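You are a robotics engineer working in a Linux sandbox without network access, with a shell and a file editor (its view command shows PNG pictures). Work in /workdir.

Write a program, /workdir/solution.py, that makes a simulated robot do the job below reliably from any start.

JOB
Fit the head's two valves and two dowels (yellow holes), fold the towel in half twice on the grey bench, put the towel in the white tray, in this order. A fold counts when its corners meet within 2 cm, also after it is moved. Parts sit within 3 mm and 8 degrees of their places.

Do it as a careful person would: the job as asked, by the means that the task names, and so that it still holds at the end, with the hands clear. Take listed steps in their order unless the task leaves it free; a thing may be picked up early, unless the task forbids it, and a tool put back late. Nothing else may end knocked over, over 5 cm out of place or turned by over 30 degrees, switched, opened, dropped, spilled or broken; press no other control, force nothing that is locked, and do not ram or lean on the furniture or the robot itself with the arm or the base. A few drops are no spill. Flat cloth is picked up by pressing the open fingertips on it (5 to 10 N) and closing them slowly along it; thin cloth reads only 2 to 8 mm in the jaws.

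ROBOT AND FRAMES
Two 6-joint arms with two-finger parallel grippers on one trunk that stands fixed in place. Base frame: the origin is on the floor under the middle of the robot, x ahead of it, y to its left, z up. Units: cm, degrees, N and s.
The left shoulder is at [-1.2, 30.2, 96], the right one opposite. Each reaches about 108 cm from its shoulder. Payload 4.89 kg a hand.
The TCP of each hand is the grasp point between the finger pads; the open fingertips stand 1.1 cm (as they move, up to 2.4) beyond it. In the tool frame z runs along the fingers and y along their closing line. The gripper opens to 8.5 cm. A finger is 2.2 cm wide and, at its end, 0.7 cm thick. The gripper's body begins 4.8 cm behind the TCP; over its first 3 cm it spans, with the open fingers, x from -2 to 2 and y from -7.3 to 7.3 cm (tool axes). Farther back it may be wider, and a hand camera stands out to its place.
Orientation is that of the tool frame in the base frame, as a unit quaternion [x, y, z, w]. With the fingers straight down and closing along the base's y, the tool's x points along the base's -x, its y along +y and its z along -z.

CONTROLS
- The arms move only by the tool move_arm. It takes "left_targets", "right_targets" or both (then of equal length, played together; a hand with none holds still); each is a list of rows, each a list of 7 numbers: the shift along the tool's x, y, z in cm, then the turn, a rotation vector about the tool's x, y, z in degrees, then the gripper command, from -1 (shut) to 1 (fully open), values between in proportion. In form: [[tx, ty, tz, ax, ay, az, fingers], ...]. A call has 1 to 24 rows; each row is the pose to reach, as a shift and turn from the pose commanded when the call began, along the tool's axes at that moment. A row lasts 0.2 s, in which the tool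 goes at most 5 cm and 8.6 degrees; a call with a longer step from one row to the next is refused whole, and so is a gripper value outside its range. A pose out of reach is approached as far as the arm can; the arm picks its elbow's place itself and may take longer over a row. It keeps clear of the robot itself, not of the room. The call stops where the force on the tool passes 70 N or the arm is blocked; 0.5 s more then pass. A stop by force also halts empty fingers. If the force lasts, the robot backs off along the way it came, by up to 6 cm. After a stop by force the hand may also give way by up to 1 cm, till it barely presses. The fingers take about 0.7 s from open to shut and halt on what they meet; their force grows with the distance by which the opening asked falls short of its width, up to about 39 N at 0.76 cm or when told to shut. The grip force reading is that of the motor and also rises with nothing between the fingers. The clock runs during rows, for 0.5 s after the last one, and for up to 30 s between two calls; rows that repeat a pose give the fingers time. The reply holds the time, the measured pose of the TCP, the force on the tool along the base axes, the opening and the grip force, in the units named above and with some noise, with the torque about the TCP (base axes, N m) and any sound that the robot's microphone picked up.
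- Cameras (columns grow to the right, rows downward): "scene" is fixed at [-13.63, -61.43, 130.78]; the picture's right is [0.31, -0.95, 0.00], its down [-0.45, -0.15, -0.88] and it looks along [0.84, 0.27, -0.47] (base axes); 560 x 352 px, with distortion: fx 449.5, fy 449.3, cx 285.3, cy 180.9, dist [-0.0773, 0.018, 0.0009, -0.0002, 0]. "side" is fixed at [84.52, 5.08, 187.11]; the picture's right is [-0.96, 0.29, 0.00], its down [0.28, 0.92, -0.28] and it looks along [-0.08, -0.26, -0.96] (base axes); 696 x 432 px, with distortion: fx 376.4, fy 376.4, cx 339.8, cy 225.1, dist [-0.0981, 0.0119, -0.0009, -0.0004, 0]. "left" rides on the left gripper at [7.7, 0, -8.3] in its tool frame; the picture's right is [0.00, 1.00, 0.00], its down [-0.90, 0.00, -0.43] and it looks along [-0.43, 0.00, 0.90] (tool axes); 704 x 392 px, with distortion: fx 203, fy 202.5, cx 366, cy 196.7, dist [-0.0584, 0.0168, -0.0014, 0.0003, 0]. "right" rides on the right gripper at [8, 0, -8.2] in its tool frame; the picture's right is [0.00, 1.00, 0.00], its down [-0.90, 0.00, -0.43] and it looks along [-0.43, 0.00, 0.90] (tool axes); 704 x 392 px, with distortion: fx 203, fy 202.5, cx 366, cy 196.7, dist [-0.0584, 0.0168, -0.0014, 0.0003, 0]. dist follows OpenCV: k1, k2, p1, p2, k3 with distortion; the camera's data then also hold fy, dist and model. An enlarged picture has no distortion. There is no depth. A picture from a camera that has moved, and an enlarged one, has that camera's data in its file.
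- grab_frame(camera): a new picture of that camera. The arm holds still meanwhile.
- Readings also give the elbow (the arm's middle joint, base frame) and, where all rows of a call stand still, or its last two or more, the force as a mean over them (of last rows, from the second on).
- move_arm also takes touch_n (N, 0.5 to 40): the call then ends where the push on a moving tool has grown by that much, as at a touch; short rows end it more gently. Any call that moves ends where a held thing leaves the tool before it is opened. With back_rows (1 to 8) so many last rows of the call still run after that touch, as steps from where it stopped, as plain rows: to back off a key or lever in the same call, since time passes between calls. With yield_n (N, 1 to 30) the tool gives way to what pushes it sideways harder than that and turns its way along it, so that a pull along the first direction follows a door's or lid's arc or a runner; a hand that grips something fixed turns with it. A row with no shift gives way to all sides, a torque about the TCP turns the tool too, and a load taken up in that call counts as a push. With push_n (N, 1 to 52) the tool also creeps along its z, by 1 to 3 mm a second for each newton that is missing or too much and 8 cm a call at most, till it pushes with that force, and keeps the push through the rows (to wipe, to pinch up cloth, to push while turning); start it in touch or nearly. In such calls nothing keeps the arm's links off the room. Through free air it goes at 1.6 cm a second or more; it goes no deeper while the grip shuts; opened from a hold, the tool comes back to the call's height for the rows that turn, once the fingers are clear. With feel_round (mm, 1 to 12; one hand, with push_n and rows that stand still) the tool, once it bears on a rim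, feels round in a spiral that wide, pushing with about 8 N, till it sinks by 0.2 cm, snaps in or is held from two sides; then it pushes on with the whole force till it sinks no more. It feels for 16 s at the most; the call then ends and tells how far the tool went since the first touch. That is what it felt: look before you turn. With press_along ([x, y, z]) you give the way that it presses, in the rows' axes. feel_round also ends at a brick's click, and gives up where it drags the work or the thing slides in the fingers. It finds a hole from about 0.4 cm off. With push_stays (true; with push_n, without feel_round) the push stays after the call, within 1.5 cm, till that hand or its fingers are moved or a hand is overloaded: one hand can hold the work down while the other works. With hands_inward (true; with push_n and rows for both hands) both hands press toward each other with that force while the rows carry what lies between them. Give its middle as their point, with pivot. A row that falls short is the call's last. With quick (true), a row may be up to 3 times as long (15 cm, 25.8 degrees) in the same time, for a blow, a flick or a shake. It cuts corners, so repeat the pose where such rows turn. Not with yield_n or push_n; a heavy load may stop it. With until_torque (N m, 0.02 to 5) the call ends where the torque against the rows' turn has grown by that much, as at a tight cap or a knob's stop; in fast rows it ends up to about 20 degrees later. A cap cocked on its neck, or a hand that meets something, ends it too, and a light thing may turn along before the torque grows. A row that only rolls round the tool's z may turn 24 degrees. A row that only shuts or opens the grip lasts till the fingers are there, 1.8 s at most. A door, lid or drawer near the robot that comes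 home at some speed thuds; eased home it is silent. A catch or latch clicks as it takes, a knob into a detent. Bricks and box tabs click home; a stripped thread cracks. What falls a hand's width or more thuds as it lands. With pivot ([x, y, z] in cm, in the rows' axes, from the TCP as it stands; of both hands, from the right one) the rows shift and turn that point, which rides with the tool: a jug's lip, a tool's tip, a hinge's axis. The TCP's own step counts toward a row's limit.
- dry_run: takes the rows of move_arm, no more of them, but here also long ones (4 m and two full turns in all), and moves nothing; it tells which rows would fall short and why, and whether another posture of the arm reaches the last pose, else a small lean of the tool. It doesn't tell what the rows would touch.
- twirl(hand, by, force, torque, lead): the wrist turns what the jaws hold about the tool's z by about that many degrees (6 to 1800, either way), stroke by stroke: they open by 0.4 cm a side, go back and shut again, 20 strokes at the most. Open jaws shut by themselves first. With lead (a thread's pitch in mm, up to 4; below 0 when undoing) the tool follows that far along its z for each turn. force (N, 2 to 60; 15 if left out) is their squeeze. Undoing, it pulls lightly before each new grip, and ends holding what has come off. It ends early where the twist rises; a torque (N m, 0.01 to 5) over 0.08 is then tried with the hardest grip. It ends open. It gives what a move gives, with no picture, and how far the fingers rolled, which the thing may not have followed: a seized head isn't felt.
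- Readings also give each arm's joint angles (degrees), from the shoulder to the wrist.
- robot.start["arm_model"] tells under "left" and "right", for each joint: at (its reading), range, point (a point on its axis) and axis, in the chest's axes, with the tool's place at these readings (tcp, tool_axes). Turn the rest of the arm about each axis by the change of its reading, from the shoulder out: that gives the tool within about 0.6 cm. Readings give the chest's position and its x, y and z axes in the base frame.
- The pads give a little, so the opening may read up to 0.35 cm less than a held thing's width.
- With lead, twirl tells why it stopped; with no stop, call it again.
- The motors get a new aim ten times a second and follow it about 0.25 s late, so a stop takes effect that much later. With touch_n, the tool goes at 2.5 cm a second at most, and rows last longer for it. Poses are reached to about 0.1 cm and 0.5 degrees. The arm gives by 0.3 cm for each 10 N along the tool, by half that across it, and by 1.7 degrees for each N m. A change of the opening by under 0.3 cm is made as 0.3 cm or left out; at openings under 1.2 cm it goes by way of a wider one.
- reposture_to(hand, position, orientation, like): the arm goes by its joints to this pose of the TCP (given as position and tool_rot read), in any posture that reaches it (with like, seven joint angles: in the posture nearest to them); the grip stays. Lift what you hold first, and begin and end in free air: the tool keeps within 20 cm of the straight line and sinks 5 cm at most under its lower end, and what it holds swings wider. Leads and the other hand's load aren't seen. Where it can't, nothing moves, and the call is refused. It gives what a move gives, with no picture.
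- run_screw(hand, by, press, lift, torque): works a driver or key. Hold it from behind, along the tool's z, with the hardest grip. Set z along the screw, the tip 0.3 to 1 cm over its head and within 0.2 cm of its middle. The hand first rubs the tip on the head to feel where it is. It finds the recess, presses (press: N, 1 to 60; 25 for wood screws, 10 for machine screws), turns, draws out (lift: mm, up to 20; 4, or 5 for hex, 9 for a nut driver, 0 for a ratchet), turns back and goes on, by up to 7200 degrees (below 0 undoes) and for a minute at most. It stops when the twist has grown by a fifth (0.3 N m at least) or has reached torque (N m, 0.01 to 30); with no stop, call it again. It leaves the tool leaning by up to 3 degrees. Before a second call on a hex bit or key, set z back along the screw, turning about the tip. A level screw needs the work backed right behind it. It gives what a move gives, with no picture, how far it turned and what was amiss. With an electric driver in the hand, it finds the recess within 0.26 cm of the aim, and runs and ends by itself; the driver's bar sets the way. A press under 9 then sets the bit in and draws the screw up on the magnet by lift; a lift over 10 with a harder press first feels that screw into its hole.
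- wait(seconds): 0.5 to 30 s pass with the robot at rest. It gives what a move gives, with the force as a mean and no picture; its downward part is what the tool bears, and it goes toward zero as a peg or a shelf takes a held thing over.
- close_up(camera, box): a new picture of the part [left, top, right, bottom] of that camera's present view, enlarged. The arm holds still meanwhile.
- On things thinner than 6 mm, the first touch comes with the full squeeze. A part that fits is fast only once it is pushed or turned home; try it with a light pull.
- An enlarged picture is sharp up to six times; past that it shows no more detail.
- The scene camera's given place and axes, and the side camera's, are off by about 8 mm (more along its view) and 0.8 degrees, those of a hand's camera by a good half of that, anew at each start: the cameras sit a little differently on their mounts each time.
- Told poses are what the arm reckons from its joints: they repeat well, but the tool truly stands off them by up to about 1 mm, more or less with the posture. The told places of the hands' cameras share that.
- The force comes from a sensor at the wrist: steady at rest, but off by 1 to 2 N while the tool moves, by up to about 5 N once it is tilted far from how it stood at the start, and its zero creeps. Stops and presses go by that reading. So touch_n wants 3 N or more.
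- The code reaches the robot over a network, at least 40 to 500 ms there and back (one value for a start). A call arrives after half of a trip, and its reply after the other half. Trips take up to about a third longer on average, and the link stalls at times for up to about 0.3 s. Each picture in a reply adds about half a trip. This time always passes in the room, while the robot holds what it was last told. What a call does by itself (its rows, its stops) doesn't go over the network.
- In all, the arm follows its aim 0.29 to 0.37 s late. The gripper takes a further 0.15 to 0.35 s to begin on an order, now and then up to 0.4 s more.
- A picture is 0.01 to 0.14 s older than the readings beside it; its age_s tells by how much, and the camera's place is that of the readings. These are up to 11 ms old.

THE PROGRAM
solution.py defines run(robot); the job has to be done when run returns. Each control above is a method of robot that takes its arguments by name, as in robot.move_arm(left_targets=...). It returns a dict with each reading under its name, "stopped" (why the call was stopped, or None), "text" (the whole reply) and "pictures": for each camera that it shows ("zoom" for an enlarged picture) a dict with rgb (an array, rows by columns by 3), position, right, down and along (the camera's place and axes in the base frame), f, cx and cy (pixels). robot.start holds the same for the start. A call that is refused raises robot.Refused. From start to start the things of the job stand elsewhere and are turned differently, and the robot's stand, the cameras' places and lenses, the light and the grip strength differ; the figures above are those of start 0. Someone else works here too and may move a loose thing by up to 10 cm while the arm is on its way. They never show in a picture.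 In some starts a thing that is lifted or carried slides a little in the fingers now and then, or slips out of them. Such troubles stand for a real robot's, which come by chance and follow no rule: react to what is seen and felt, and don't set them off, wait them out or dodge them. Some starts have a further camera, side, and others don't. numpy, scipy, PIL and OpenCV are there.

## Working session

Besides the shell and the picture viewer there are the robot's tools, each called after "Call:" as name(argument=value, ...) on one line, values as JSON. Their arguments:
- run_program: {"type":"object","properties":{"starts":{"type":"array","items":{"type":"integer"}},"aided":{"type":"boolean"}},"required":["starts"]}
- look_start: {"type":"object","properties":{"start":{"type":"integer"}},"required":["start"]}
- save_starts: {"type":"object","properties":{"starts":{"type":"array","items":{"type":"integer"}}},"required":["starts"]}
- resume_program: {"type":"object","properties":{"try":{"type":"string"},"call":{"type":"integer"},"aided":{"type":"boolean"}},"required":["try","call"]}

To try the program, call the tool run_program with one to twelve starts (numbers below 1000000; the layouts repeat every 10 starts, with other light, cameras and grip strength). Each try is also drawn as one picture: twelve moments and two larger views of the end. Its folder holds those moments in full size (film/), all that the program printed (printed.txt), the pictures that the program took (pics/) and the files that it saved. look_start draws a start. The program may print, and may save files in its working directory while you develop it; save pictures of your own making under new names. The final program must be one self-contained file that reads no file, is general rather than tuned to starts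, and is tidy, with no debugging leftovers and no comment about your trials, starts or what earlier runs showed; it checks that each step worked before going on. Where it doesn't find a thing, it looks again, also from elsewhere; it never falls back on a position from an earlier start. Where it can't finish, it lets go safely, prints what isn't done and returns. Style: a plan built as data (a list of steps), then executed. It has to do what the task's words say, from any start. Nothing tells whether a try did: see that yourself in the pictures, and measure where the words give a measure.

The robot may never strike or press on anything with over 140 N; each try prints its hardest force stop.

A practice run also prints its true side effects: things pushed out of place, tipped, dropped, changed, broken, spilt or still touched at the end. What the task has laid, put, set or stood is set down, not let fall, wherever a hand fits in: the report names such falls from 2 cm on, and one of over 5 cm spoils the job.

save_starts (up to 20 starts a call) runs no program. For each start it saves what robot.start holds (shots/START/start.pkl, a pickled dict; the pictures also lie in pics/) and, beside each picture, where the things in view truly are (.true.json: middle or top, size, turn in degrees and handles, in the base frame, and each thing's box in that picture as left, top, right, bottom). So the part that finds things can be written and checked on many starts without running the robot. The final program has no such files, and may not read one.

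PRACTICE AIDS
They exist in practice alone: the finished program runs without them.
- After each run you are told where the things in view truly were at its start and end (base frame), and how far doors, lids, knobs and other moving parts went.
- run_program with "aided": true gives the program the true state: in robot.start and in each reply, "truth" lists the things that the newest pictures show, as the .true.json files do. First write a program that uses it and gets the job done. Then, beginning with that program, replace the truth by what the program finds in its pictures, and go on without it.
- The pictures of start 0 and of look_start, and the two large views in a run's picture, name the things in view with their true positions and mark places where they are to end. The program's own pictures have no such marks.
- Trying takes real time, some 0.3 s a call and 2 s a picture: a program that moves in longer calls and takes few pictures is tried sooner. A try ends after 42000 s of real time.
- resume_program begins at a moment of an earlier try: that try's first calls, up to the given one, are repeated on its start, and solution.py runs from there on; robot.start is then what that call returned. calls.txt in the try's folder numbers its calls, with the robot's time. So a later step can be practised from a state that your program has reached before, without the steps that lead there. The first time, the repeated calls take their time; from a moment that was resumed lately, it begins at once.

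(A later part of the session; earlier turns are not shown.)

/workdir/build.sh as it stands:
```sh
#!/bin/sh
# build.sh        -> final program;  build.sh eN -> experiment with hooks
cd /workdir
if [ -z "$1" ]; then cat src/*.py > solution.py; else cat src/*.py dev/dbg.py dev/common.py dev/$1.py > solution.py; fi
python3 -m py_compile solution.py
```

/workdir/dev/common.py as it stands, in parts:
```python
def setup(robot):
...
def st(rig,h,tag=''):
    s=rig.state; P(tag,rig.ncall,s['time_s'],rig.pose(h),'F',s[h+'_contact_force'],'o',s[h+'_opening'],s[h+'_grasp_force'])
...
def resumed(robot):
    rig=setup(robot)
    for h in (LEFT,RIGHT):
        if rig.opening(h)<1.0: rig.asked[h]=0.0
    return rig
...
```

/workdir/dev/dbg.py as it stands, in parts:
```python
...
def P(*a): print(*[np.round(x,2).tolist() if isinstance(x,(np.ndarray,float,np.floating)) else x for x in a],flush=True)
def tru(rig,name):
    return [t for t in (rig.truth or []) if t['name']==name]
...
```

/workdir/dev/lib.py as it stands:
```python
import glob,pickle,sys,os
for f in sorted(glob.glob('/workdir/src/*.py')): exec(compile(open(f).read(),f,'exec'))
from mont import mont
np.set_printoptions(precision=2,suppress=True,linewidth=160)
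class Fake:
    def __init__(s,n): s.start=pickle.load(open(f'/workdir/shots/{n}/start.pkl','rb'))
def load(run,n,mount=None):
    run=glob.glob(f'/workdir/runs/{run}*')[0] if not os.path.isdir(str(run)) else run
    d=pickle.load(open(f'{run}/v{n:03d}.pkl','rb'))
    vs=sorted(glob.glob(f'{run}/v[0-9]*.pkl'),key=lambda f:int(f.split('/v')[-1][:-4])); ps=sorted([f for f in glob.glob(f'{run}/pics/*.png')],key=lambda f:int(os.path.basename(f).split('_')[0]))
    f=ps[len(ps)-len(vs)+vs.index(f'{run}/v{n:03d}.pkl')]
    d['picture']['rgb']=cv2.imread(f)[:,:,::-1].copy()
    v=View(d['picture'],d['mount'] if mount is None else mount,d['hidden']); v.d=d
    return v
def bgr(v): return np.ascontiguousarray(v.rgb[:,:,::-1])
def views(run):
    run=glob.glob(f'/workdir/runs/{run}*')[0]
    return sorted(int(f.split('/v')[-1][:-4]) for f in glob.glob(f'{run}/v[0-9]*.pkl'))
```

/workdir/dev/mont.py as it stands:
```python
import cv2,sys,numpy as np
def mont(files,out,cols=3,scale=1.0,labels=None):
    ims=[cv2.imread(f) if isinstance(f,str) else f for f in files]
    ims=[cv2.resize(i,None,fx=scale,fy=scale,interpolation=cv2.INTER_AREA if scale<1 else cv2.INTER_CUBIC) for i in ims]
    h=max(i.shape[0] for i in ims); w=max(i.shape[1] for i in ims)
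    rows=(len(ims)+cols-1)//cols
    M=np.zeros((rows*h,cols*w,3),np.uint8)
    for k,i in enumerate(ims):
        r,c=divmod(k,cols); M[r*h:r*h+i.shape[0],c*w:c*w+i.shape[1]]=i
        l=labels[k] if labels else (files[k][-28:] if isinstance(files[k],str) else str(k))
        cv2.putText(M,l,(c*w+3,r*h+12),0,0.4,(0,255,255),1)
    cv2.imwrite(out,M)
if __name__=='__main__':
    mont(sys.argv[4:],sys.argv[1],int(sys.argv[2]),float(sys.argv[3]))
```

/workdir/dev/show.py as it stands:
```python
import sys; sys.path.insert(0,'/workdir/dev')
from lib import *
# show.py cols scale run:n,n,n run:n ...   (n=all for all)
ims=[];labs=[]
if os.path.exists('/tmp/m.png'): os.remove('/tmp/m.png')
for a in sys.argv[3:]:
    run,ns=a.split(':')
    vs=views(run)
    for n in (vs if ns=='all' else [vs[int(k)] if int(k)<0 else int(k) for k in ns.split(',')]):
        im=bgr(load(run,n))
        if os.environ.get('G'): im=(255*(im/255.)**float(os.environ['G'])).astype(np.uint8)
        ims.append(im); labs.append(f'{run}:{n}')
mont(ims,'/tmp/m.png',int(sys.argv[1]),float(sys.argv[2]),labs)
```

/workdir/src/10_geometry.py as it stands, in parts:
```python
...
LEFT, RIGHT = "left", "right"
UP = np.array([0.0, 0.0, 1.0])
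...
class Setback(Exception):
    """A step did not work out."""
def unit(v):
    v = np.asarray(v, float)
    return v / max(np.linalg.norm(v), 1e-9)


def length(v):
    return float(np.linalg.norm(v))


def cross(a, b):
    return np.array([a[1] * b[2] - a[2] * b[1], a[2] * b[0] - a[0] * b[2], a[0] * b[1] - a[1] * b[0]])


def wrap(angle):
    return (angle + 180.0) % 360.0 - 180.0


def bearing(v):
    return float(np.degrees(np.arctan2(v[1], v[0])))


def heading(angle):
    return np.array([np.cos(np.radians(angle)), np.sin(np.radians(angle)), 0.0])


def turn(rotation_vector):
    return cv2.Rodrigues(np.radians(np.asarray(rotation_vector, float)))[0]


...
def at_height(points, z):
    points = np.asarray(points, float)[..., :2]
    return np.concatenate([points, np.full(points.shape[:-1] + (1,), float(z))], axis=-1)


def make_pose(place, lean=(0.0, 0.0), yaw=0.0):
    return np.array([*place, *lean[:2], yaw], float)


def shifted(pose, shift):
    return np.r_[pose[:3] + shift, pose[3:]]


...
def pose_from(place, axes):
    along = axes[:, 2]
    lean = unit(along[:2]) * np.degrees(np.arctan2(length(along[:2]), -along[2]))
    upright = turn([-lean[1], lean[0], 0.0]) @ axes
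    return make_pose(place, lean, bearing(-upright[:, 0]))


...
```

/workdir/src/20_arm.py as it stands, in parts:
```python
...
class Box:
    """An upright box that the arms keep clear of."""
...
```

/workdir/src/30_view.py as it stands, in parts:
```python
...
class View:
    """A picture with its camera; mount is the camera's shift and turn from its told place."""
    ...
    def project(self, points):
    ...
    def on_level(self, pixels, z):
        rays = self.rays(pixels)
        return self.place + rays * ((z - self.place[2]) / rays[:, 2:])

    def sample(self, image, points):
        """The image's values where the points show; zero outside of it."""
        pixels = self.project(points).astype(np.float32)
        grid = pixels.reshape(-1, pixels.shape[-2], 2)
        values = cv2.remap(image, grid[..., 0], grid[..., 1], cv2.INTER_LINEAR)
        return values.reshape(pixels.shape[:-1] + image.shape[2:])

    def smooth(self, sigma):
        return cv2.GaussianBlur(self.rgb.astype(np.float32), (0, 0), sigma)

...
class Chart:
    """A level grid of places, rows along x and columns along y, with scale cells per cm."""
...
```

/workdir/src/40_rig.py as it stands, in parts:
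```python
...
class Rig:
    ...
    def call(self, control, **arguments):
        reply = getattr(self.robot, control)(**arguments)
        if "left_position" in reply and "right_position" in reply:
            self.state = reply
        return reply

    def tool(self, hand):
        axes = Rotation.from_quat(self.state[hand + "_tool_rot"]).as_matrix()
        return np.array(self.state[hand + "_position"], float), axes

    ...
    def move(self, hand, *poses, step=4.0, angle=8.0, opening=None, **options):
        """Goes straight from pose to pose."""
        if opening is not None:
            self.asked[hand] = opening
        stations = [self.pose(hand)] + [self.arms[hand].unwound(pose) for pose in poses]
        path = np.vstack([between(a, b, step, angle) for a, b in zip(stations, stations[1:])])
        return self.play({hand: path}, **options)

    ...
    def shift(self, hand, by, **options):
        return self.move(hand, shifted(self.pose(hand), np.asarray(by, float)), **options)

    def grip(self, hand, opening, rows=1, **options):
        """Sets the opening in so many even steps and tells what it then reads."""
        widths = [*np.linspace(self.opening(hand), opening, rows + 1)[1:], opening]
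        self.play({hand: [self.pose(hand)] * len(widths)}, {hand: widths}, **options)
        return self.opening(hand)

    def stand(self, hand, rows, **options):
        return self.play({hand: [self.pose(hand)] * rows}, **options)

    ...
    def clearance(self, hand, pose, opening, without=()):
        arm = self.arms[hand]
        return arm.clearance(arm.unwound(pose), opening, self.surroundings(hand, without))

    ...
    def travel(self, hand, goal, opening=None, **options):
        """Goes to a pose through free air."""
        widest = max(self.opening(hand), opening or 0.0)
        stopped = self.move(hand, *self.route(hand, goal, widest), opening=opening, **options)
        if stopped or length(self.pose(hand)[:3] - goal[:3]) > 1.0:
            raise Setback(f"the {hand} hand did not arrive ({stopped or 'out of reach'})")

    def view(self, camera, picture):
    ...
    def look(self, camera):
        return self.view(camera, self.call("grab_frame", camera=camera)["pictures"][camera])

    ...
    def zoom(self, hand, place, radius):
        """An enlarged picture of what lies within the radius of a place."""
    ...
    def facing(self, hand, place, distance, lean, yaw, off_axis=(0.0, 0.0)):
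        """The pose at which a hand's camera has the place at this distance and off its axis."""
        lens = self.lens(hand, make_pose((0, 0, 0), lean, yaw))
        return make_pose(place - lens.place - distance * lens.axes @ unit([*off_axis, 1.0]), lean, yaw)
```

View /tmp/m.png

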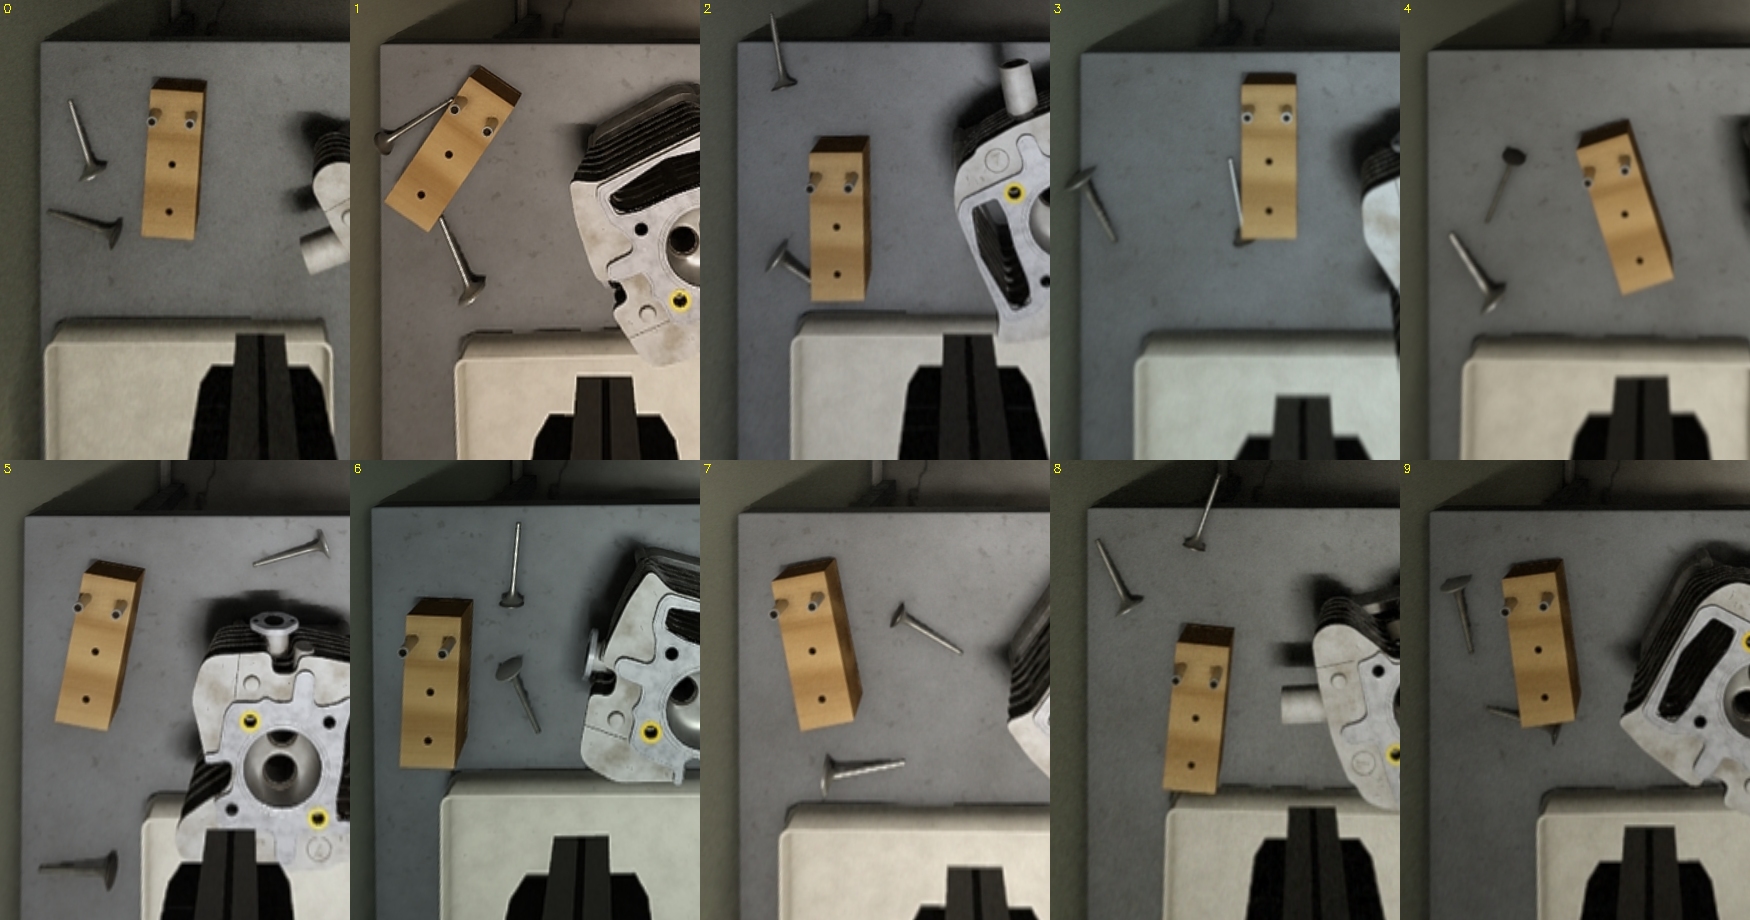

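```bash
cd /workdir && cat > src/50_head.py <<'E'
# ---------------------------------------------------------------- finding the head

BENCH = 73.0
DECK = BENCH + 10.0
RING_RADIUS, RING_SPACING = 0.8, 9.07


def circle(centre, radius, count=48):
    """Points on level circles, one row of them for each radius."""
    return centre + np.multiply.outer(radius, np.array([heading(a) for a in np.arange(count) * 360 / count]))


def fit_circle(points):
    """The centre, radius and scatter of points on a level circle."""
    flat = points[:, :2]
    *centre, rest = np.linalg.lstsq(np.c_[2 * flat, np.ones(len(flat))], (flat ** 2).sum(axis=1), rcond=None)[0]
    radii = np.linalg.norm(flat - centre, axis=1)
    return np.array([*centre, points[0, 2]]), radii.mean(), radii.std()


def outlines(mask, least=1):
    found = cv2.findContours(mask.astype(np.uint8), cv2.RETR_EXTERNAL, cv2.CHAIN_APPROX_NONE)[0]
    return sorted((line[:, 0] for line in found if len(line) >= least), key=cv2.contourArea, reverse=True)


def yellow_rings(view):
    """The centre and the outer edge's pixels of each yellow ring that shows whole."""
    image = view.smooth(0.8)
    yellow = np.minimum(image[..., 0], 1.15 * image[..., 1]) - image[..., 2]
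    rings = []
    for line in outlines((yellow > 0.42 * image.max(axis=2)) & (yellow > 14), 16):
        hull = cv2.convexHull(line)[:, 0]
        if len(hull) < 6:
            continue
        centre, radius, scatter = fit_circle(view.on_level(hull, DECK))
        if abs(radius - RING_RADIUS) > 0.17 or scatter > 0.06:
            continue
        radii = np.linspace(radius - 0.15, radius + 0.2, 36)
        values = view.sample(yellow, circle(centre, radii))
        values = values - values[-4:].mean(axis=0)
        inside = np.clip(values / np.maximum(values[:4].mean(axis=0), 1), 0, 1).sum(axis=0)
        edge = centre + circle(np.zeros(3), 1.0) * (radii[0] + 0.01 * (inside - 0.5))[:, None]
        rings.append((centre, view.project(edge)))
    return rings


def ring_pair(rings, slack):
    pairs = [pair for pair in itertools.combinations(rings, 2)
             if abs(length(pair[0][0] - pair[1][0]) - RING_SPACING) < slack]
    return pairs[0] if pairs else None


def fit_rings(views, holes, mount=None):
    """Refines the two dowel holes' places and, where none is given, the camera's mount."""
    seen = [(view.picture, k, edge) for view in views for centre, edge in yellow_rings(view)
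            for k, hole in enumerate(holes) if length(centre - hole) < 3.5]
    if min(sum(k == hole for _, k, _ in seen) for hole in (0, 1)) < (4 if mount is None else 1):
        raise Setback("the yellow holes do not show")

    def misfit(values):
        lens, deck = (values[4:10], DECK + values[10]) if mount is None else (mount, holes[0][2])
        errors = [np.linalg.norm(View(picture, lens).on_level(edge, deck)[:, :2] - values[2 * k:2 * k + 2], axis=1)
                  - RING_RADIUS for picture, k, edge in seen]
        return np.concatenate(errors + [values[4:] * ([0.05] * 6 + [0.5])])

    fit = least_squares(misfit, np.r_[holes[0][:2], holes[1][:2], np.zeros(7)], loss="soft_l1", f_scale=0.03)
    if np.median(np.abs(fit.fun)) > 0.05:
        raise Setback("the views of the yellow holes disagree")
    deck = DECK + fit.x[10] if mount is None else holes[0][2]
    return at_height(fit.x[:4].reshape(2, 2), deck), fit.x[4:10]


E
cat > /tmp/a.py <<'E'
import sys,time; sys.path.insert(0,'/workdir/dev')
from lib import *
ims=[]; out={}
for s in range(10):
    run=f'015_start{s}'
    L=[l.split() for l in open(f'/workdir/runs/{run}/printed.txt')]
    hs=[int(l[1]) for l in L if l[0]=='head']
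    print(s,[len(yellow_rings(load(run,n))) for n in [2,4,6,8,10,12]+hs])
    pair=ring_pair(yellow_rings(load(run,4)),0.7)
    vs=[load(run,n) for n in hs]; t=time.time()
    holes,mount=fit_rings(vs,[p[0] for p in pair])
    print(holes.ravel(),length(holes[0]-holes[1]).__round__(3),mount,round(time.time()-t,2))
    vs=[load(run,n,mount) for n in hs]
    res=[min((fit_circle(v.on_level(e,holes[0,2]))[0]-h for h in holes),key=length)[:2] for v in vs for c,e in yellow_rings(v)]
    print('   res mm',(10*np.abs(res).max(0)).round(2), 'r',np.mean([fit_circle(v.on_level(e,holes[0,2]))[1] for v in vs for c,e in yellow_rings(v)]).round(3))
    h2,m2=fit_rings([load(run,hs[k]) for k in (1,2,3,4,6)],[p[0] for p in pair]); print('   sub',(10*(h2-holes)).ravel(),m2-mount)
    t=[t for t in vs[0].d['truth'] if 'head' in t['name']][0]
    if abs(wrap(bearing(holes[1]-holes[0])-t['yaw']-125.4))>90: holes=holes[::-1]
    F=turn([0,0,bearing(holes[1]-holes[0])]); O=holes.mean(0)
    print('   centre',F.T@(t['centre']-O),wrap(bearing(holes[1]-holes[0])-t['yaw']))
    out[s]=(holes,mount)
    v=load(run,4,mount); ch=Chart((-14,-14),(14,14),12)
    ims.append(v.sample(bgr(v),O+at_height(ch.places,0)@F.T))
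pickle.dump(out,open('/workdir/dev/cal015.pkl','wb'))
mont(ims,'/tmp/m.png',5,1.0)
E
python3 /tmp/a.py
```

```text
0 [2, 2, 0, 0, 0, 0, 2, 2, 2, 2, 2, 2, 2, 2]
[ 64.09 -35.75  83.03  72.66 -38.64  83.03] 9.044 [-0.11  0.98 -0.04  0.01 -0.47 -0.39] 0.28
   res mm [0.49 0.2 ] r 0.809
   sub [-0.05  0.11  0.01 -0.02  0.06  0.01] [ 0.01 -0.   -0.01  0.   -0.01 -0.  ]
   centre [ 1.38 -0.6  -5.03] 125.40418372174639
1 [2, 2, 1, 0, 2, 0, 2, 2, 2, 2, 2, 2, 2, 2]
[ 65.95 -42.33  83.16  74.17 -46.16  83.16] 9.064 [-0.08  0.12  0.73 -0.36 -0.12 -0.07] 0.26
   res mm [0.45 0.28] r 0.819
   sub [ 0.04 -0.    0.18  0.12 -0.04  0.18] [-0.01  0.01 -0.02 -0.04  0.02  0.01]
   centre [ 1.4  -0.5  -5.16] 125.02366776309134
2 [2, 2, 2, 0, 2, 0, 2, 2, 2, 2, 2, 2, 2, 2]
[ 66.61 -47.37  83.08  70.91 -39.39  83.08] 9.069 [-0.33  0.75  0.01 -0.16 -0.02 -0.13] 0.27
   res mm [0.38 0.66] r 0.811
   sub [-0.05  0.19  0.49  0.02  0.2   0.49] [ 0.01  0.03 -0.04 -0.01  0.01  0.01]
   centre [ 1.45 -0.54 -5.08] 125.65655017658787
3 [2, 2, 1, 0, 1, 0, 2, 2, 2, 3, 2, 2, 2, 2]
[ 68.95 -42.48  83.15  74.09 -34.98  83.15] 9.089 [ 0.06 -0.1   0.39  0.19 -0.4  -0.07] 0.22
   res mm [ 5.74 47.52] r 0.81
   sub [ 0.01 -0.12  0.88  0.02 -0.11  0.88] [-0.    0.08 -0.06  0.02 -0.02 -0.01]
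   centre [ 1.36 -0.5  -5.15] 125.54530015180893
4 [2, 2, 0, 0, 0, 0, 2, 2, 2, 2, 2, 2, 2, 2]
[ 65.77 -31.61  82.97  73.59 -36.19  82.97] 9.064 [ 0.13  0.09  0.38  0.14 -0.13  0.36] 0.24
   res mm [0.18 0.21] r 0.813
   sub [-0.06  0.1   0.26  0.03  0.08  0.26] [ 0.    0.01 -0.03 -0.02  0.02  0.01]
   centre [ 1.45 -0.54 -4.97] 124.64822603753265
5 [2, 2, 2, 1, 2, 0, 2, 2, 2, 2, 2, 2, 2, 2]
[ 70.53 -51.29  83.04  77.96 -46.05  83.04] 9.093 [ 0.37  0.21 -0.67  0.67  0.49  0.19] 0.24
   res mm [0.37 0.32] r 0.82
   sub [-0.01 -0.12  0.28 -0.   -0.12  0.28] [-0.    0.04 -0.02  0.02 -0.01 -0.01]
   centre [ 1.4  -0.54 -5.04] 125.16896089178476
6 [2, 2, 1, 0, 2, 0, 2, 2, 2, 2, 2, 2, 2, 2]
[ 68.78 -39.29  82.94  72.06 -47.79  82.94] 9.109 [ 0.45  0.    0.68 -0.26 -0.14  0.64] 0.26
   res mm [0.28 0.34] r 0.821
   sub [-0.04 -0.04  1.33 -0.07 -0.05  1.33] [-0.03  0.09 -0.1  -0.02  0.05  0.02]
   centre [ 1.44 -0.53 -4.94] 125.09502114176337
7 [2, 2, 0, 0, 0, 0, 2, 2, 2, 2, 2, 2, 2, 2]
[ 65.9  -37.64  82.9   74.96 -37.36  82.9 ] 9.06 [-0.3  -0.37  0.51  0.14 -0.94 -0.27] 0.27
   res mm [0.13 0.22] r 0.815
   sub [-0.07 -0.06 -0.11 -0.01 -0.07 -0.11] [-0.   -0.01 -0.    0.   -0.01 -0.  ]
   centre [ 1.41 -0.64 -4.9 ] 124.73098915364852
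8 [2, 2, 1, 0, 2, 0, 2, 2, 2, 2, 2, 2, 2, 2]
[ 66.76 -39.35  83.2   74.06 -44.76  83.2 ] 9.085 [-0.24  0.42 -0.64 -0.26 -0.   -0.12] 0.23
   res mm [0.18 0.39] r 0.817
   sub [-0.14 -0.05 -0.38 -0.06 -0.11 -0.38] [ 0.02 -0.03  0.01  0.   -0.05 -0.02]
   centre [ 1.43 -0.61 -5.2 ] 125.42064424728778
9 [2, 2, 1, 0, 2, 0, 2, 2, 2, 2, 2, 2, 2, 2]
[ 64.91 -44.07  82.93  73.88 -42.69  82.93] 9.071 [ 0.08  0.15 -0.19  0.2  -0.02  0.19] 0.21
   res mm [0.2  0.46] r 0.818
   sub [-0.03 -0.09  1.39 -0.02 -0.13  1.39] [ 0.    0.11 -0.1  -0.   -0.02 -0.01]
   centre [ 1.32 -0.59 -4.93] 124.73680662553647
```

View /tmp/m.png

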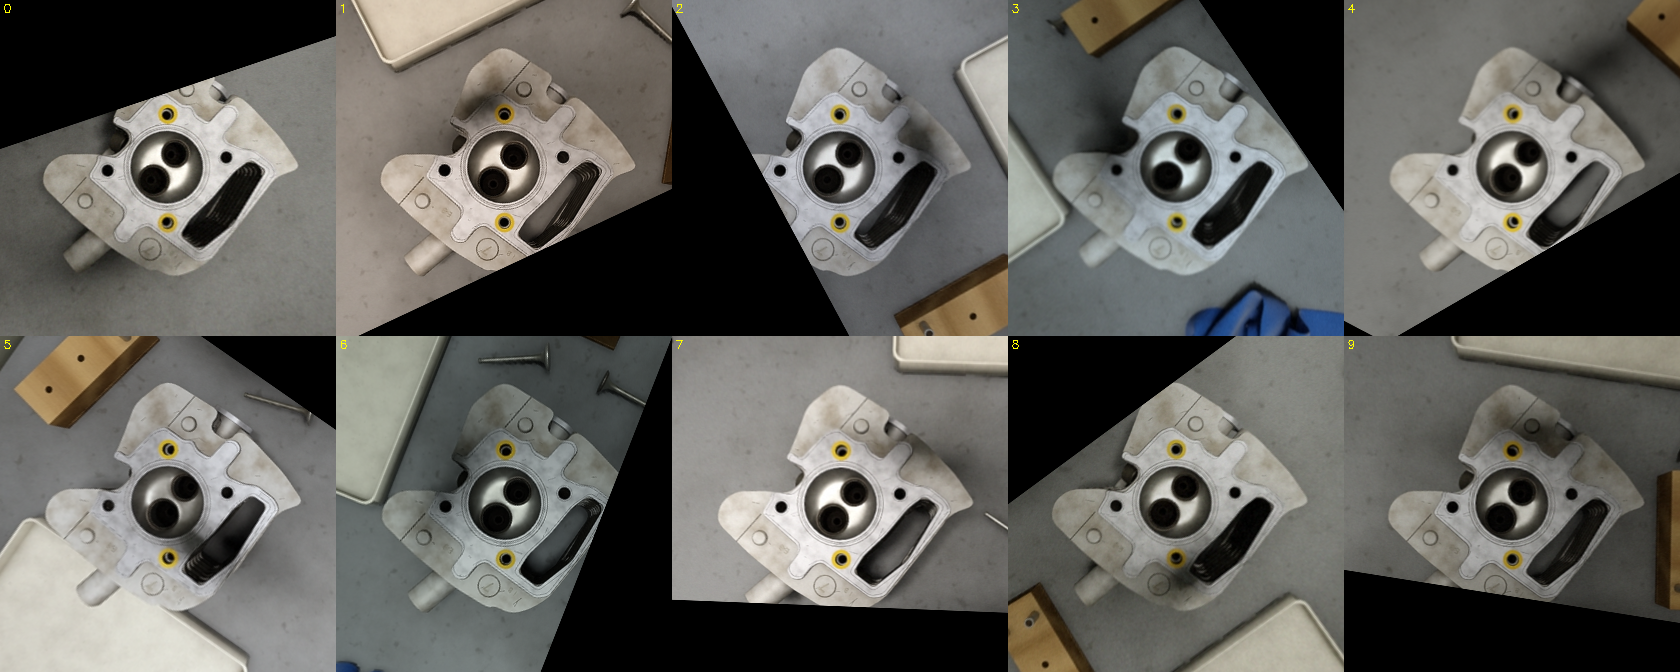

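```bash
cd /workdir && python3 - <<'E'
s=open('src/50_head.py').read()
s=s.replace("RING_RADIUS, RING_SPACING = 0.8, 9.07","RING_RADIUS, RING_SPACING = 0.815, 9.07")
s=s.replace("values[4:] * ([0.05] * 6 + [0.5])","values[4:] * ([0.05] * 6 + [2.0])")
s+='''class Head:
    """The cylinder head. Its measures are given in the frame of its two yellow holes."""

    GUIDES = {"big": (1.055, -0.985, -3.65), "small": (-1.305, 0.905, -3.65)}
    BOLT_HOLES = ((0.25, -5.0, 0.0), (-0.9, 4.9, 0.0))
    SEAT_DEPTH = 1.6

    def __init__(self, holes):
        self.holes, self.middle = holes, holes.mean(axis=0)
        self.yaw = bearing(holes[1] - holes[0])

    @classmethod
    def seen_in(cls, views, holes):
        """Of the two ways round that the head may lie, the one whose bolt holes are dark."""
        def contrast(head):
            values = [view.sample(view.smooth(1.0)[..., 1], circle(head.place(hole), [0.3, 0.8]))
                      for view in views for hole in cls.BOLT_HOLES]
            return np.mean([np.log((outer + 10) / (inner + 10)) * (inner > 0) * (outer > 0) for inner, outer in values])

        return max((cls(holes), cls(holes[::-1])), key=contrast)

    def place(self, local):
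        return self.middle + turn([0.0, 0.0, self.yaw]) @ local

    def guide(self, size):
        return self.place(self.GUIDES[size])

    def boxes(self):
        return {"head": Box(self.place((-0.25, 0.6, -5.0)), (17.8, 17.5, 10.0), self.yaw - 125.2),
                "pipe": Box(self.place((7.6, -6.8, -6.0)), (3.4, 4.4, 8.0), self.yaw - 125.2)}


'''
open('src/50_head.py','w').write(s)
E
cat >> dev/common.py <<'E'
def calibrated(rig):
    t=tru(rig,'scraped cylinder head')[0]
    dirF=t['yaw']+125.2; O=at_height(np.array(t['centre'])-turn([0,0,dirF])@[1.4,-0.55,0],83)
    vs=[]
    for d,lean,yaw,off in [(28,(25,0),0,(0,-0.2)),(20,(25,0),0,(0.6,-0.3)),(20,(25,0),0,(-0.6,-0.3)),(20,(5,15),70,(0,-0.2)),(20,(5,-15),-70,(0,-0.2))]:
        rig.travel(RIGHT,rig.facing(RIGHT,O,d,lean,yaw,off),opening=0.0); vs.append(rig.zoom(RIGHT,O,6.2))
    holes,rig.mounts[RIGHT]=fit_rings(vs,[O-4.5*heading(dirF),O+4.5*heading(dirF)])
    head=Head.seen_in([View(v.picture,rig.mounts[RIGHT]) for v in vs],holes); P('head',head.holes.round(3).tolist(),head.yaw,dirF,rig.mounts[RIGHT].round(3).tolist())
    rig.obstacles.update(head.boxes()); return head
def tvalve(rig,size):
    t=tru(rig,size+' lapped valve')[0]; P(size,t['centre'],t['yaw'],t['tilt'])
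    a=heading(t['yaw']+90)*np.sin(np.radians(t['tilt']))-UP*np.cos(np.radians(t['tilt']))
    return np.array(t['centre'])-3.9*a,a
def gaxes(a,n,th,side=1):
    th=np.radians(th); z=a*np.cos(th)+n*np.sin(th); x=side*(a*np.sin(th)-n*np.cos(th)); return np.c_[x,cross(z,x),z]
E
cat > dev/e14.py <<'E'
def run(robot):
    rig=setup(robot); R=RIGHT
    rig.travel(LEFT,make_pose((45,15,105)))
    head=calibrated(rig)
    rig.travel(R,make_pose((60,-40,95),(0,-20),-70)); rig.look(R)
    face,a=tvalve(rig,'big'); n=unit(-UP+a*a[2]); th=32
    A=gaxes(a,n,th); g=pose_from(face+0.1*a+0.6*A[:,2],A); P(g,rig.clearance(R,g,4))
    rig.travel(R,shifted(g,3*UP),opening=4); rig.zoom(R,face+3*a,5)
    rig.move(R,g,step=1,touch_n=4); st(rig,R); rig.zoom(R,face+3*a,5)
    rig.grip(R,0); st(rig,R,'shut'); rig.zoom(R,face+3*a,5); tvalve(rig,'big')
    rig.shift(R,4*UP,step=1); rig.zoom(R,face+3*a+4*UP,5); tvalve(rig,'big'); st(rig,R)
    G=head.guide('big'); n2=unit(at_height(G-head.middle,0)); P('n2',n2)
    A2=gaxes(-UP,heading(-20),th); h=pose_from(G+7.7*UP+0.6*A2[:,2],A2)
    rig.shift(R,14*UP); rig.travel(R,shifted(h,5*UP)); rig.stand(R,2); rig.zoom(R,G+5*UP,6); tvalve(rig,'big'); P('guide',G); st(rig,R)
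    rig.move(R,shifted(h,0.5*UP),step=1,touch_n=4); rig.zoom(R,G+2*UP,4); tvalve(rig,'big'); st(rig,R)
    P(rig.move(R,shifted(h,-4.5*UP),step=0.2,touch_n=4)); rig.zoom(R,G+2*UP,4); tvalve(rig,'big'); st(rig,R)
    rig.grip(R,3.4); rig.shift(R,6*UP); rig.zoom(R,G+2*UP,4); tvalve(rig,'big')
E
./build.sh e14
```

```text
(no output)
```

Call:
run_program(starts=[5], aided=true)

```text
start 5: the program ran to its end; ended at 46 s after 33 calls; force stops 0; side effects: none; picture: runs/016_start5/film.png
truly, at the start (base frame, cm): scraped cylinder head middle [75.7, -48.3, 78.0], turned -90.0 degrees; big lapped valve middle [60.9, -47.3, 73.8], turned -162.0 degrees; small lapped valve middle [92.4, -68.5, 73.7], turned -175.0 degrees; dowel sleeve middle [64.6, -63.1, 77.6], turned -101.0 degrees; dowel sleeve middle [63.9, -66.5, 77.6], turned -101.0 degrees; towel middle [83.0, -3.6, 74.7], its own corners [[80.9, -6.7, 73.1], [88.9, -13.1, 75.4], [98.5, -2.0, 73.2], [74.7, 9.6, 73.1]], 31% lying open; grey bench top [83.4, -28.8, 73.0], turned -90.0 degrees; white tray top [95.9, -47.5, 73.4], turned -90.0 degrees; valve block middle [69.0, -65.7, 75.2], turned -101.0 degrees
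truly, at the end (base frame, cm): scraped cylinder head middle [75.7, -48.3, 78.0], turned -90.0 degrees; big lapped valve middle [75.8, -47.3, 82.2], turned 80.0 degrees; small lapped valve middle [92.4, -68.5, 73.7], turned -175.0 degrees; dowel sleeve middle [64.6, -63.1, 77.6], turned -101.0 degrees; dowel sleeve middle [63.9, -66.5, 77.6], turned -101.0 degrees; towel middle [83.0, -3.6, 74.7], its own corners [[80.9, -6.7, 73.1], [88.9, -13.1, 75.4], [98.5, -2.0, 73.2], [74.7, 9.6, 73.1]], 31% lying open; grey bench top [83.4, -28.8, 73.0], turned -90.0 degrees; white tray top [95.9, -47.5, 73.4], turned -90.0 degrees; valve block middle [69.0, -65.7, 75.2], turned -101.0 degrees; white tray middle [95.9, -47.5, 74.4], turned -90.0 degrees
head [[70.534, -51.308, 82.986], [77.964, -46.082, 82.986]] 35.12 35.2 [0.264, 0.249, -0.61, 0.867, 0.681, 0.368]
big [60.9, -47.3, 73.8] -162.0 82
[59.88, -44.16, 73.94, 15.45, -47.55, 108.0] 0.31
 17 26.7 [59.86, -44.19, 73.96, 15.54, -47.69, 108.06] F [0.5, -0.6, -0.6] o 4.01 0.0
shut 19 28.6 [59.87, -44.2, 73.97, 15.54, -47.69, 108.06] F [0.6, -0.7, -0.2] o 2.71 34.6
big [60.9, -47.3, 73.8] -161.0 82
big [60.9, -47.3, 77.8] -161.0 82
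 22 30.4 [59.87, -44.2, 77.93, 15.54, -47.69, 108.06] F [1.1, -0.8, -1.2] o 2.71 36.0
n2 [0.99, -0.14, 0.0]
big [75.6, -48.9, 88.2] 70.0 1
guide [75.68, -48.89, 79.34]
 26 37.8 [76.0, -48.92, 91.52, 30.04, -10.98, -19.65] F [-0.4, -1.4, -0.7] o 2.71 34.4
big [75.6, -48.9, 83.7] 69.0 1
 28 40.5 [75.99, -48.98, 86.98, 29.89, -10.79, -20.35] F [0.2, -0.9, -0.4] o 2.71 35.0
stopped in row 7 (right hand): the force on the tool changed by as much as was asked; the commanded pose now lies on the row's line, as far along as the tool got
big [75.6, -48.9, 82.9] 69.0 1
 30 42.7 [76.02, -48.97, 86.19, 29.89, -10.79, -20.35] F [0.3, -0.9, 0.5] o 2.71 34.8
big [75.8, -47.3, 82.2] 80.0 38
```

```bash
cd /workdir && G=0.7 python3 dev/show.py 3 0.8 016:-8,-7,-6,-5,-4,-3,-2,-1
```

```text
(no output)
```

View /tmp/m.png

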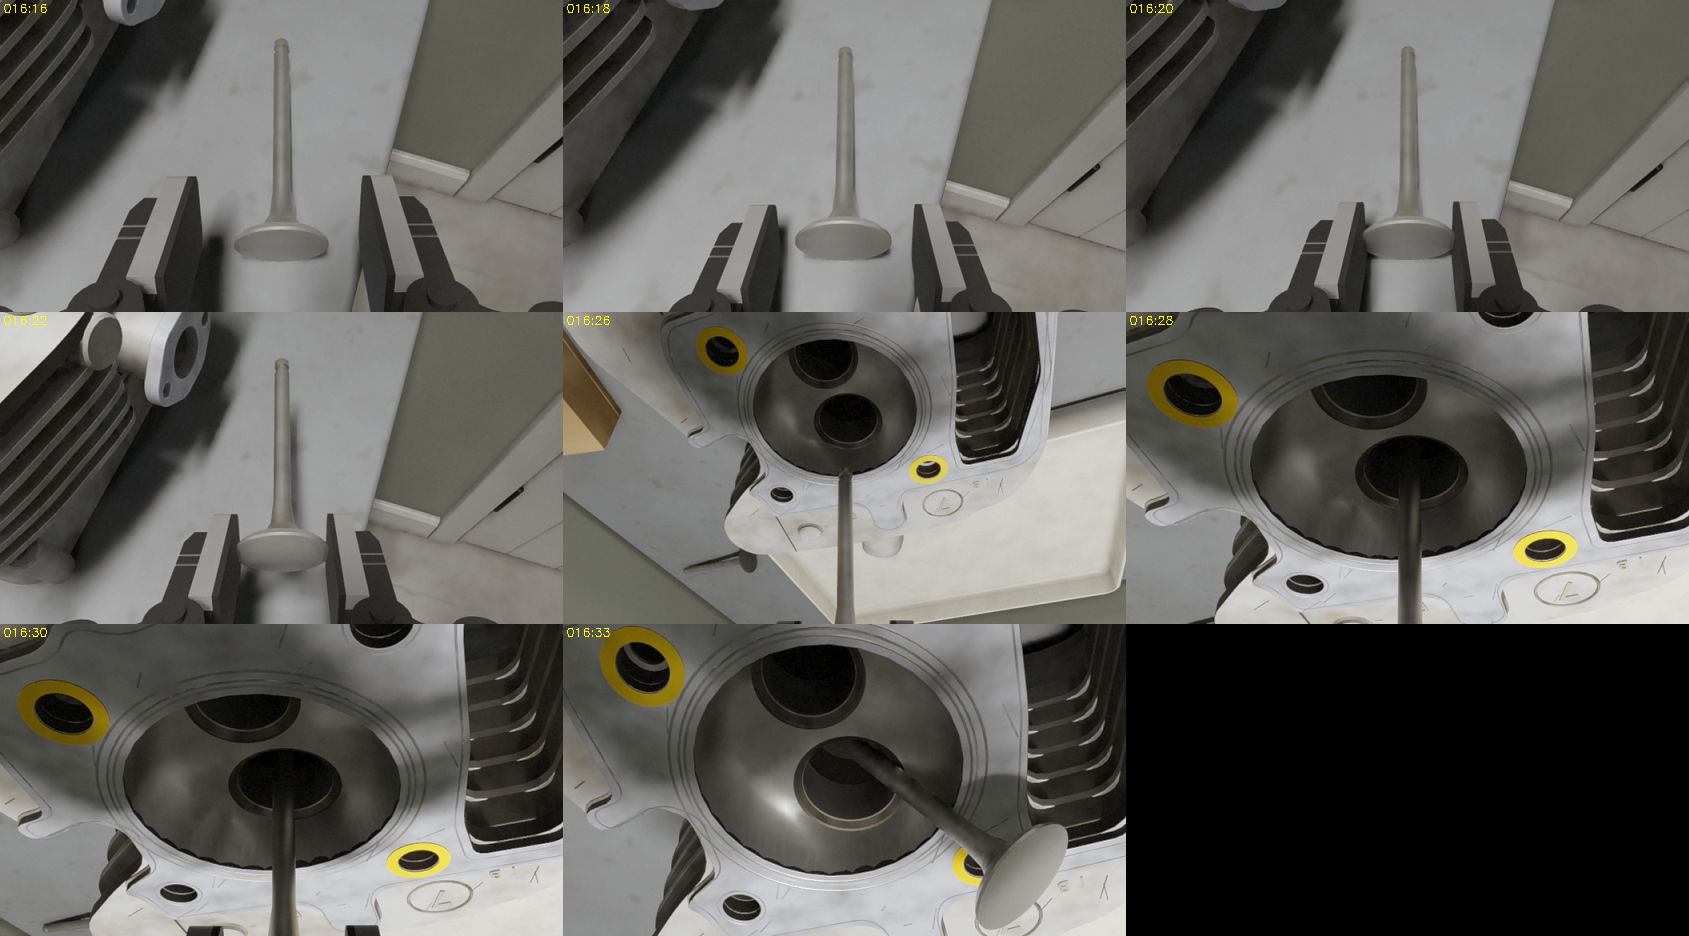

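```bash
cd /workdir && cat > dev/e15.py <<'E'
def run(robot):
    rig=resumed(robot); R=RIGHT; rig.asked[R]=0.0
    G=np.array([75.68,-48.89,79.34])
    A=rig.tool(R)[1]
    r=rig.call('move_arm',right_targets=[[0,0,0,0,0,0,-1]]*3,push_n=8,feel_round=3,press_along=[float(v) for v in A.T@-UP]); P(r['text'])
    rig.zoom(R,G+4*UP,5); tvalve(rig,'big'); st(rig,R)
    P(rig.shift(R,-5*UP,step=0.2,touch_n=5)); rig.zoom(R,G+3*UP,4); tvalve(rig,'big'); st(rig,R)
    rig.grip(R,3.1); st(rig,R); rig.zoom(R,G+3*UP,4); tvalve(rig,'big'); rig.shift(R,6*UP); rig.zoom(R,G+2*UP,4); tvalve(rig,'big')
    rig.move(R,make_pose(G+5*UP),opening=0); rig.stand(R,3); P(rig.move(R,make_pose(G+1*UP),step=0.3,touch_n=4)); st(rig,R); rig.stand(R,5,push_n=15); st(rig,R)
    rig.shift(R,6*UP); rig.zoom(R,G+2*UP,4); tvalve(rig,'big')
E
./build.sh e15; tail -8 runs/016_start5/calls.txt | cut -c1-200
```

```text
26 37.9 s close_up
27 40.5 s move_arm
28 40.6 s close_up
29 42.7 s move_arm
30 42.9 s close_up
31 44.2 s move_arm
32 45.4 s move_arm
33 45.5 s close_up
```

Call:
resume_program(try="016_start5", call=29, aided=true)

```text
start 5: the program ran to its end; ended at 74 s after 16 calls; force stops 0; side effects: none; picture: runs/017_start5/film.png
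truly, at the start (base frame, cm): scraped cylinder head middle [75.7, -48.3, 78.0], turned -90.0 degrees; big lapped valve middle [60.9, -47.3, 73.8], turned -162.0 degrees; small lapped valve middle [92.4, -68.5, 73.7], turned -175.0 degrees; dowel sleeve middle [64.6, -63.1, 77.6], turned -101.0 degrees; dowel sleeve middle [63.9, -66.5, 77.6], turned -101.0 degrees; towel middle [83.0, -3.6, 74.7], its own corners [[80.9, -6.7, 73.1], [88.9, -13.1, 75.4], [98.5, -2.0, 73.2], [74.7, 9.6, 73.1]], 31% lying open; grey bench top [83.4, -28.8, 73.0], turned -90.0 degrees; white tray top [95.9, -47.5, 73.4], turned -90.0 degrees; valve block middle [69.0, -65.7, 75.2], turned -101.0 degrees
truly, at the end (base frame, cm): scraped cylinder head middle [75.8, -48.3, 78.0], turned -90.0 degrees; big lapped valve middle [76.7, -49.0, 82.5], turned 82.0 degrees; small lapped valve middle [92.4, -68.5, 73.7], turned -175.0 degrees; dowel sleeve middle [64.6, -63.1, 77.6], turned -101.0 degrees; dowel sleeve middle [63.9, -66.5, 77.6], turned -101.0 degrees; towel middle [83.0, -3.6, 74.7], its own corners [[80.9, -6.7, 73.1], [88.9, -13.1, 75.4], [98.5, -2.0, 73.2], [74.7, 9.6, 73.1]], 31% lying open; grey bench top [83.4, -28.8, 73.0], turned -90.0 degrees; white tray top [95.9, -47.5, 73.4], turned -90.0 degrees; valve block middle [69.0, -65.7, 75.2], turned -101.0 degrees; white tray middle [95.9, -47.5, 74.4], turned -90.0 degrees
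   [1] None {'the right tool went since the first touch': [0.18, 0.13, -0.22]}
time_s: 60.5
left_position: [44.98, 14.99, 107.38]
left_tool_rot: [0.0, 1.0, 0.0, 0.0]
left_contact_force: [0.3, -0.3, 0.0]
left_mean force: [0.49, -0.65, 0.2]
left_torque: [0.07, 0.05, -0.01]
left_opening: 8.52
left_grasp_force: 0.0
left_joint angles: [18.3, -4.2, 0.0, 104.2, 100.0, 90.0, 18.3]
left_elbow: [2.79, 42.28, 138.4]
right_position: [75.03, -48.4, 87.98]
right_tool_rot: [0.168, 0.946, -0.044, 0.274]
right_contact_force: [0.0, -0.2, 9.0]
right_mean force: [0.38, -0.71, 7.29]
right_torque: [0.11, -0.11, 0.11]
right_opening: 2.71
right_grasp_force: 34.3
right_joint angles: [-15.8, 30.0, 0.0, 109.3, 171.4, 91.8, 3.8]
right_elbow: [26.6, -47.1, 132.81]
right joints allow a turn about the tool's z of: [170.0, -180.0]
the right tool went since the first touch: [0.18, 0.13, -0.22]
chest position: [-0.02, 0.01, 95.99]
chest axes: [[1.0, 0.0, 0.0002], [0.0, 1.0, -0.0002], [-0.0002, 0.0002, 1.0]]
big [75.6, -49.0, 82.9] 69.0 5
 2 60.5 [76.24, -48.82, 85.95, 30.43, -10.59, -20.14] F [0.0, -0.2, 9.0] o 2.71 34.3
stopped in row 4 (right hand): the force on the tool changed by as much as was asked; the commanded pose now lies on the row's line, as far along as the tool got
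big [75.6, -49.0, 82.9] 69.0 5
 4 62.1 [76.21, -48.86, 85.95, 30.25, -10.78, -20.49] F [0.1, -0.8, 0.6] o 2.71 34.5
 5 63.6 [76.19, -48.97, 85.97, 30.25, -10.78, -20.49] F [-0.1, -0.9, 0.1] o 3.05 0.1
big [76.6, -49.2, 82.5] 85.0 30
big [76.6, -49.2, 82.5] 85.0 30
stopped in row 6 (right hand): the force on the tool changed by as much as was asked; the commanded pose now lies on the row's line, as far along as the tool got
 11 70.4 [75.73, -48.86, 83.33, 0.11, -0.23, 0.11] F [-0.9, 0.2, 1.6] o 0.0 28.3
 12 72.1 [75.58, -48.85, 82.78, 0.0, -0.34, 0.11] F [-9.0, 0.5, 13.9] o 0.0 27.6
big [76.7, -49.0, 82.5] 82.0 31
```

```bash
cd /workdir && G=0.7 python3 dev/show.py 3 0.8 017:all
```

```text
(no output)
```

View /tmp/m.png

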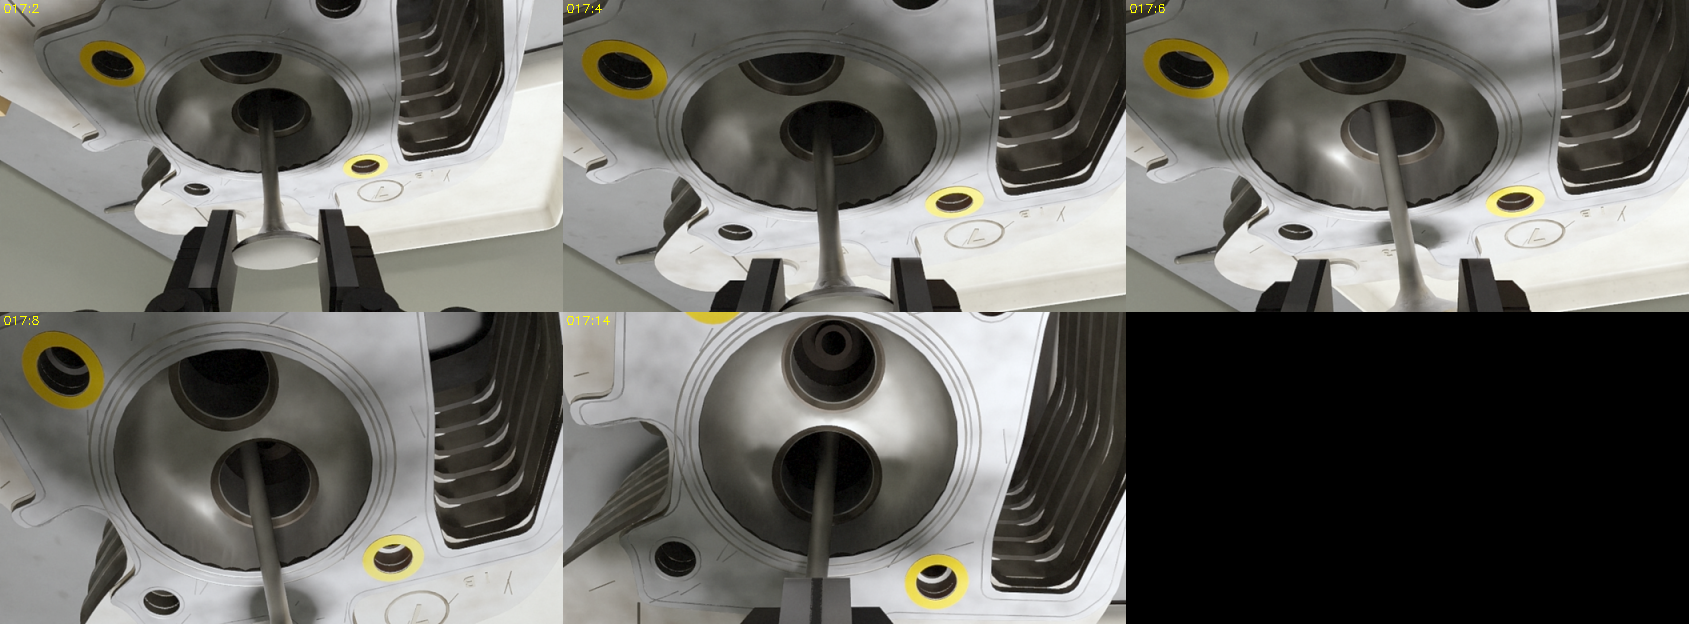

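```bash
cd /workdir
cat > /tmp/a.py <<'E'
import sys,time; sys.path.insert(0,'/workdir/dev')
from lib import *
ims=[];labs=[]
for s in range(10):
    run=f'015_start{s}'
    for l in open(f'/workdir/runs/{run}/printed.txt'):
        if 'lapped' in l:
            n=int(l.split()[-1]); ims.append(bgr(load(run,n))[:,156:548]); labs.append(f'{s}:{n}')
mont(ims,'/tmp/m.png',9,0.5,labs)
E
python3 /tmp/a.py
```

```text
(no output)
```

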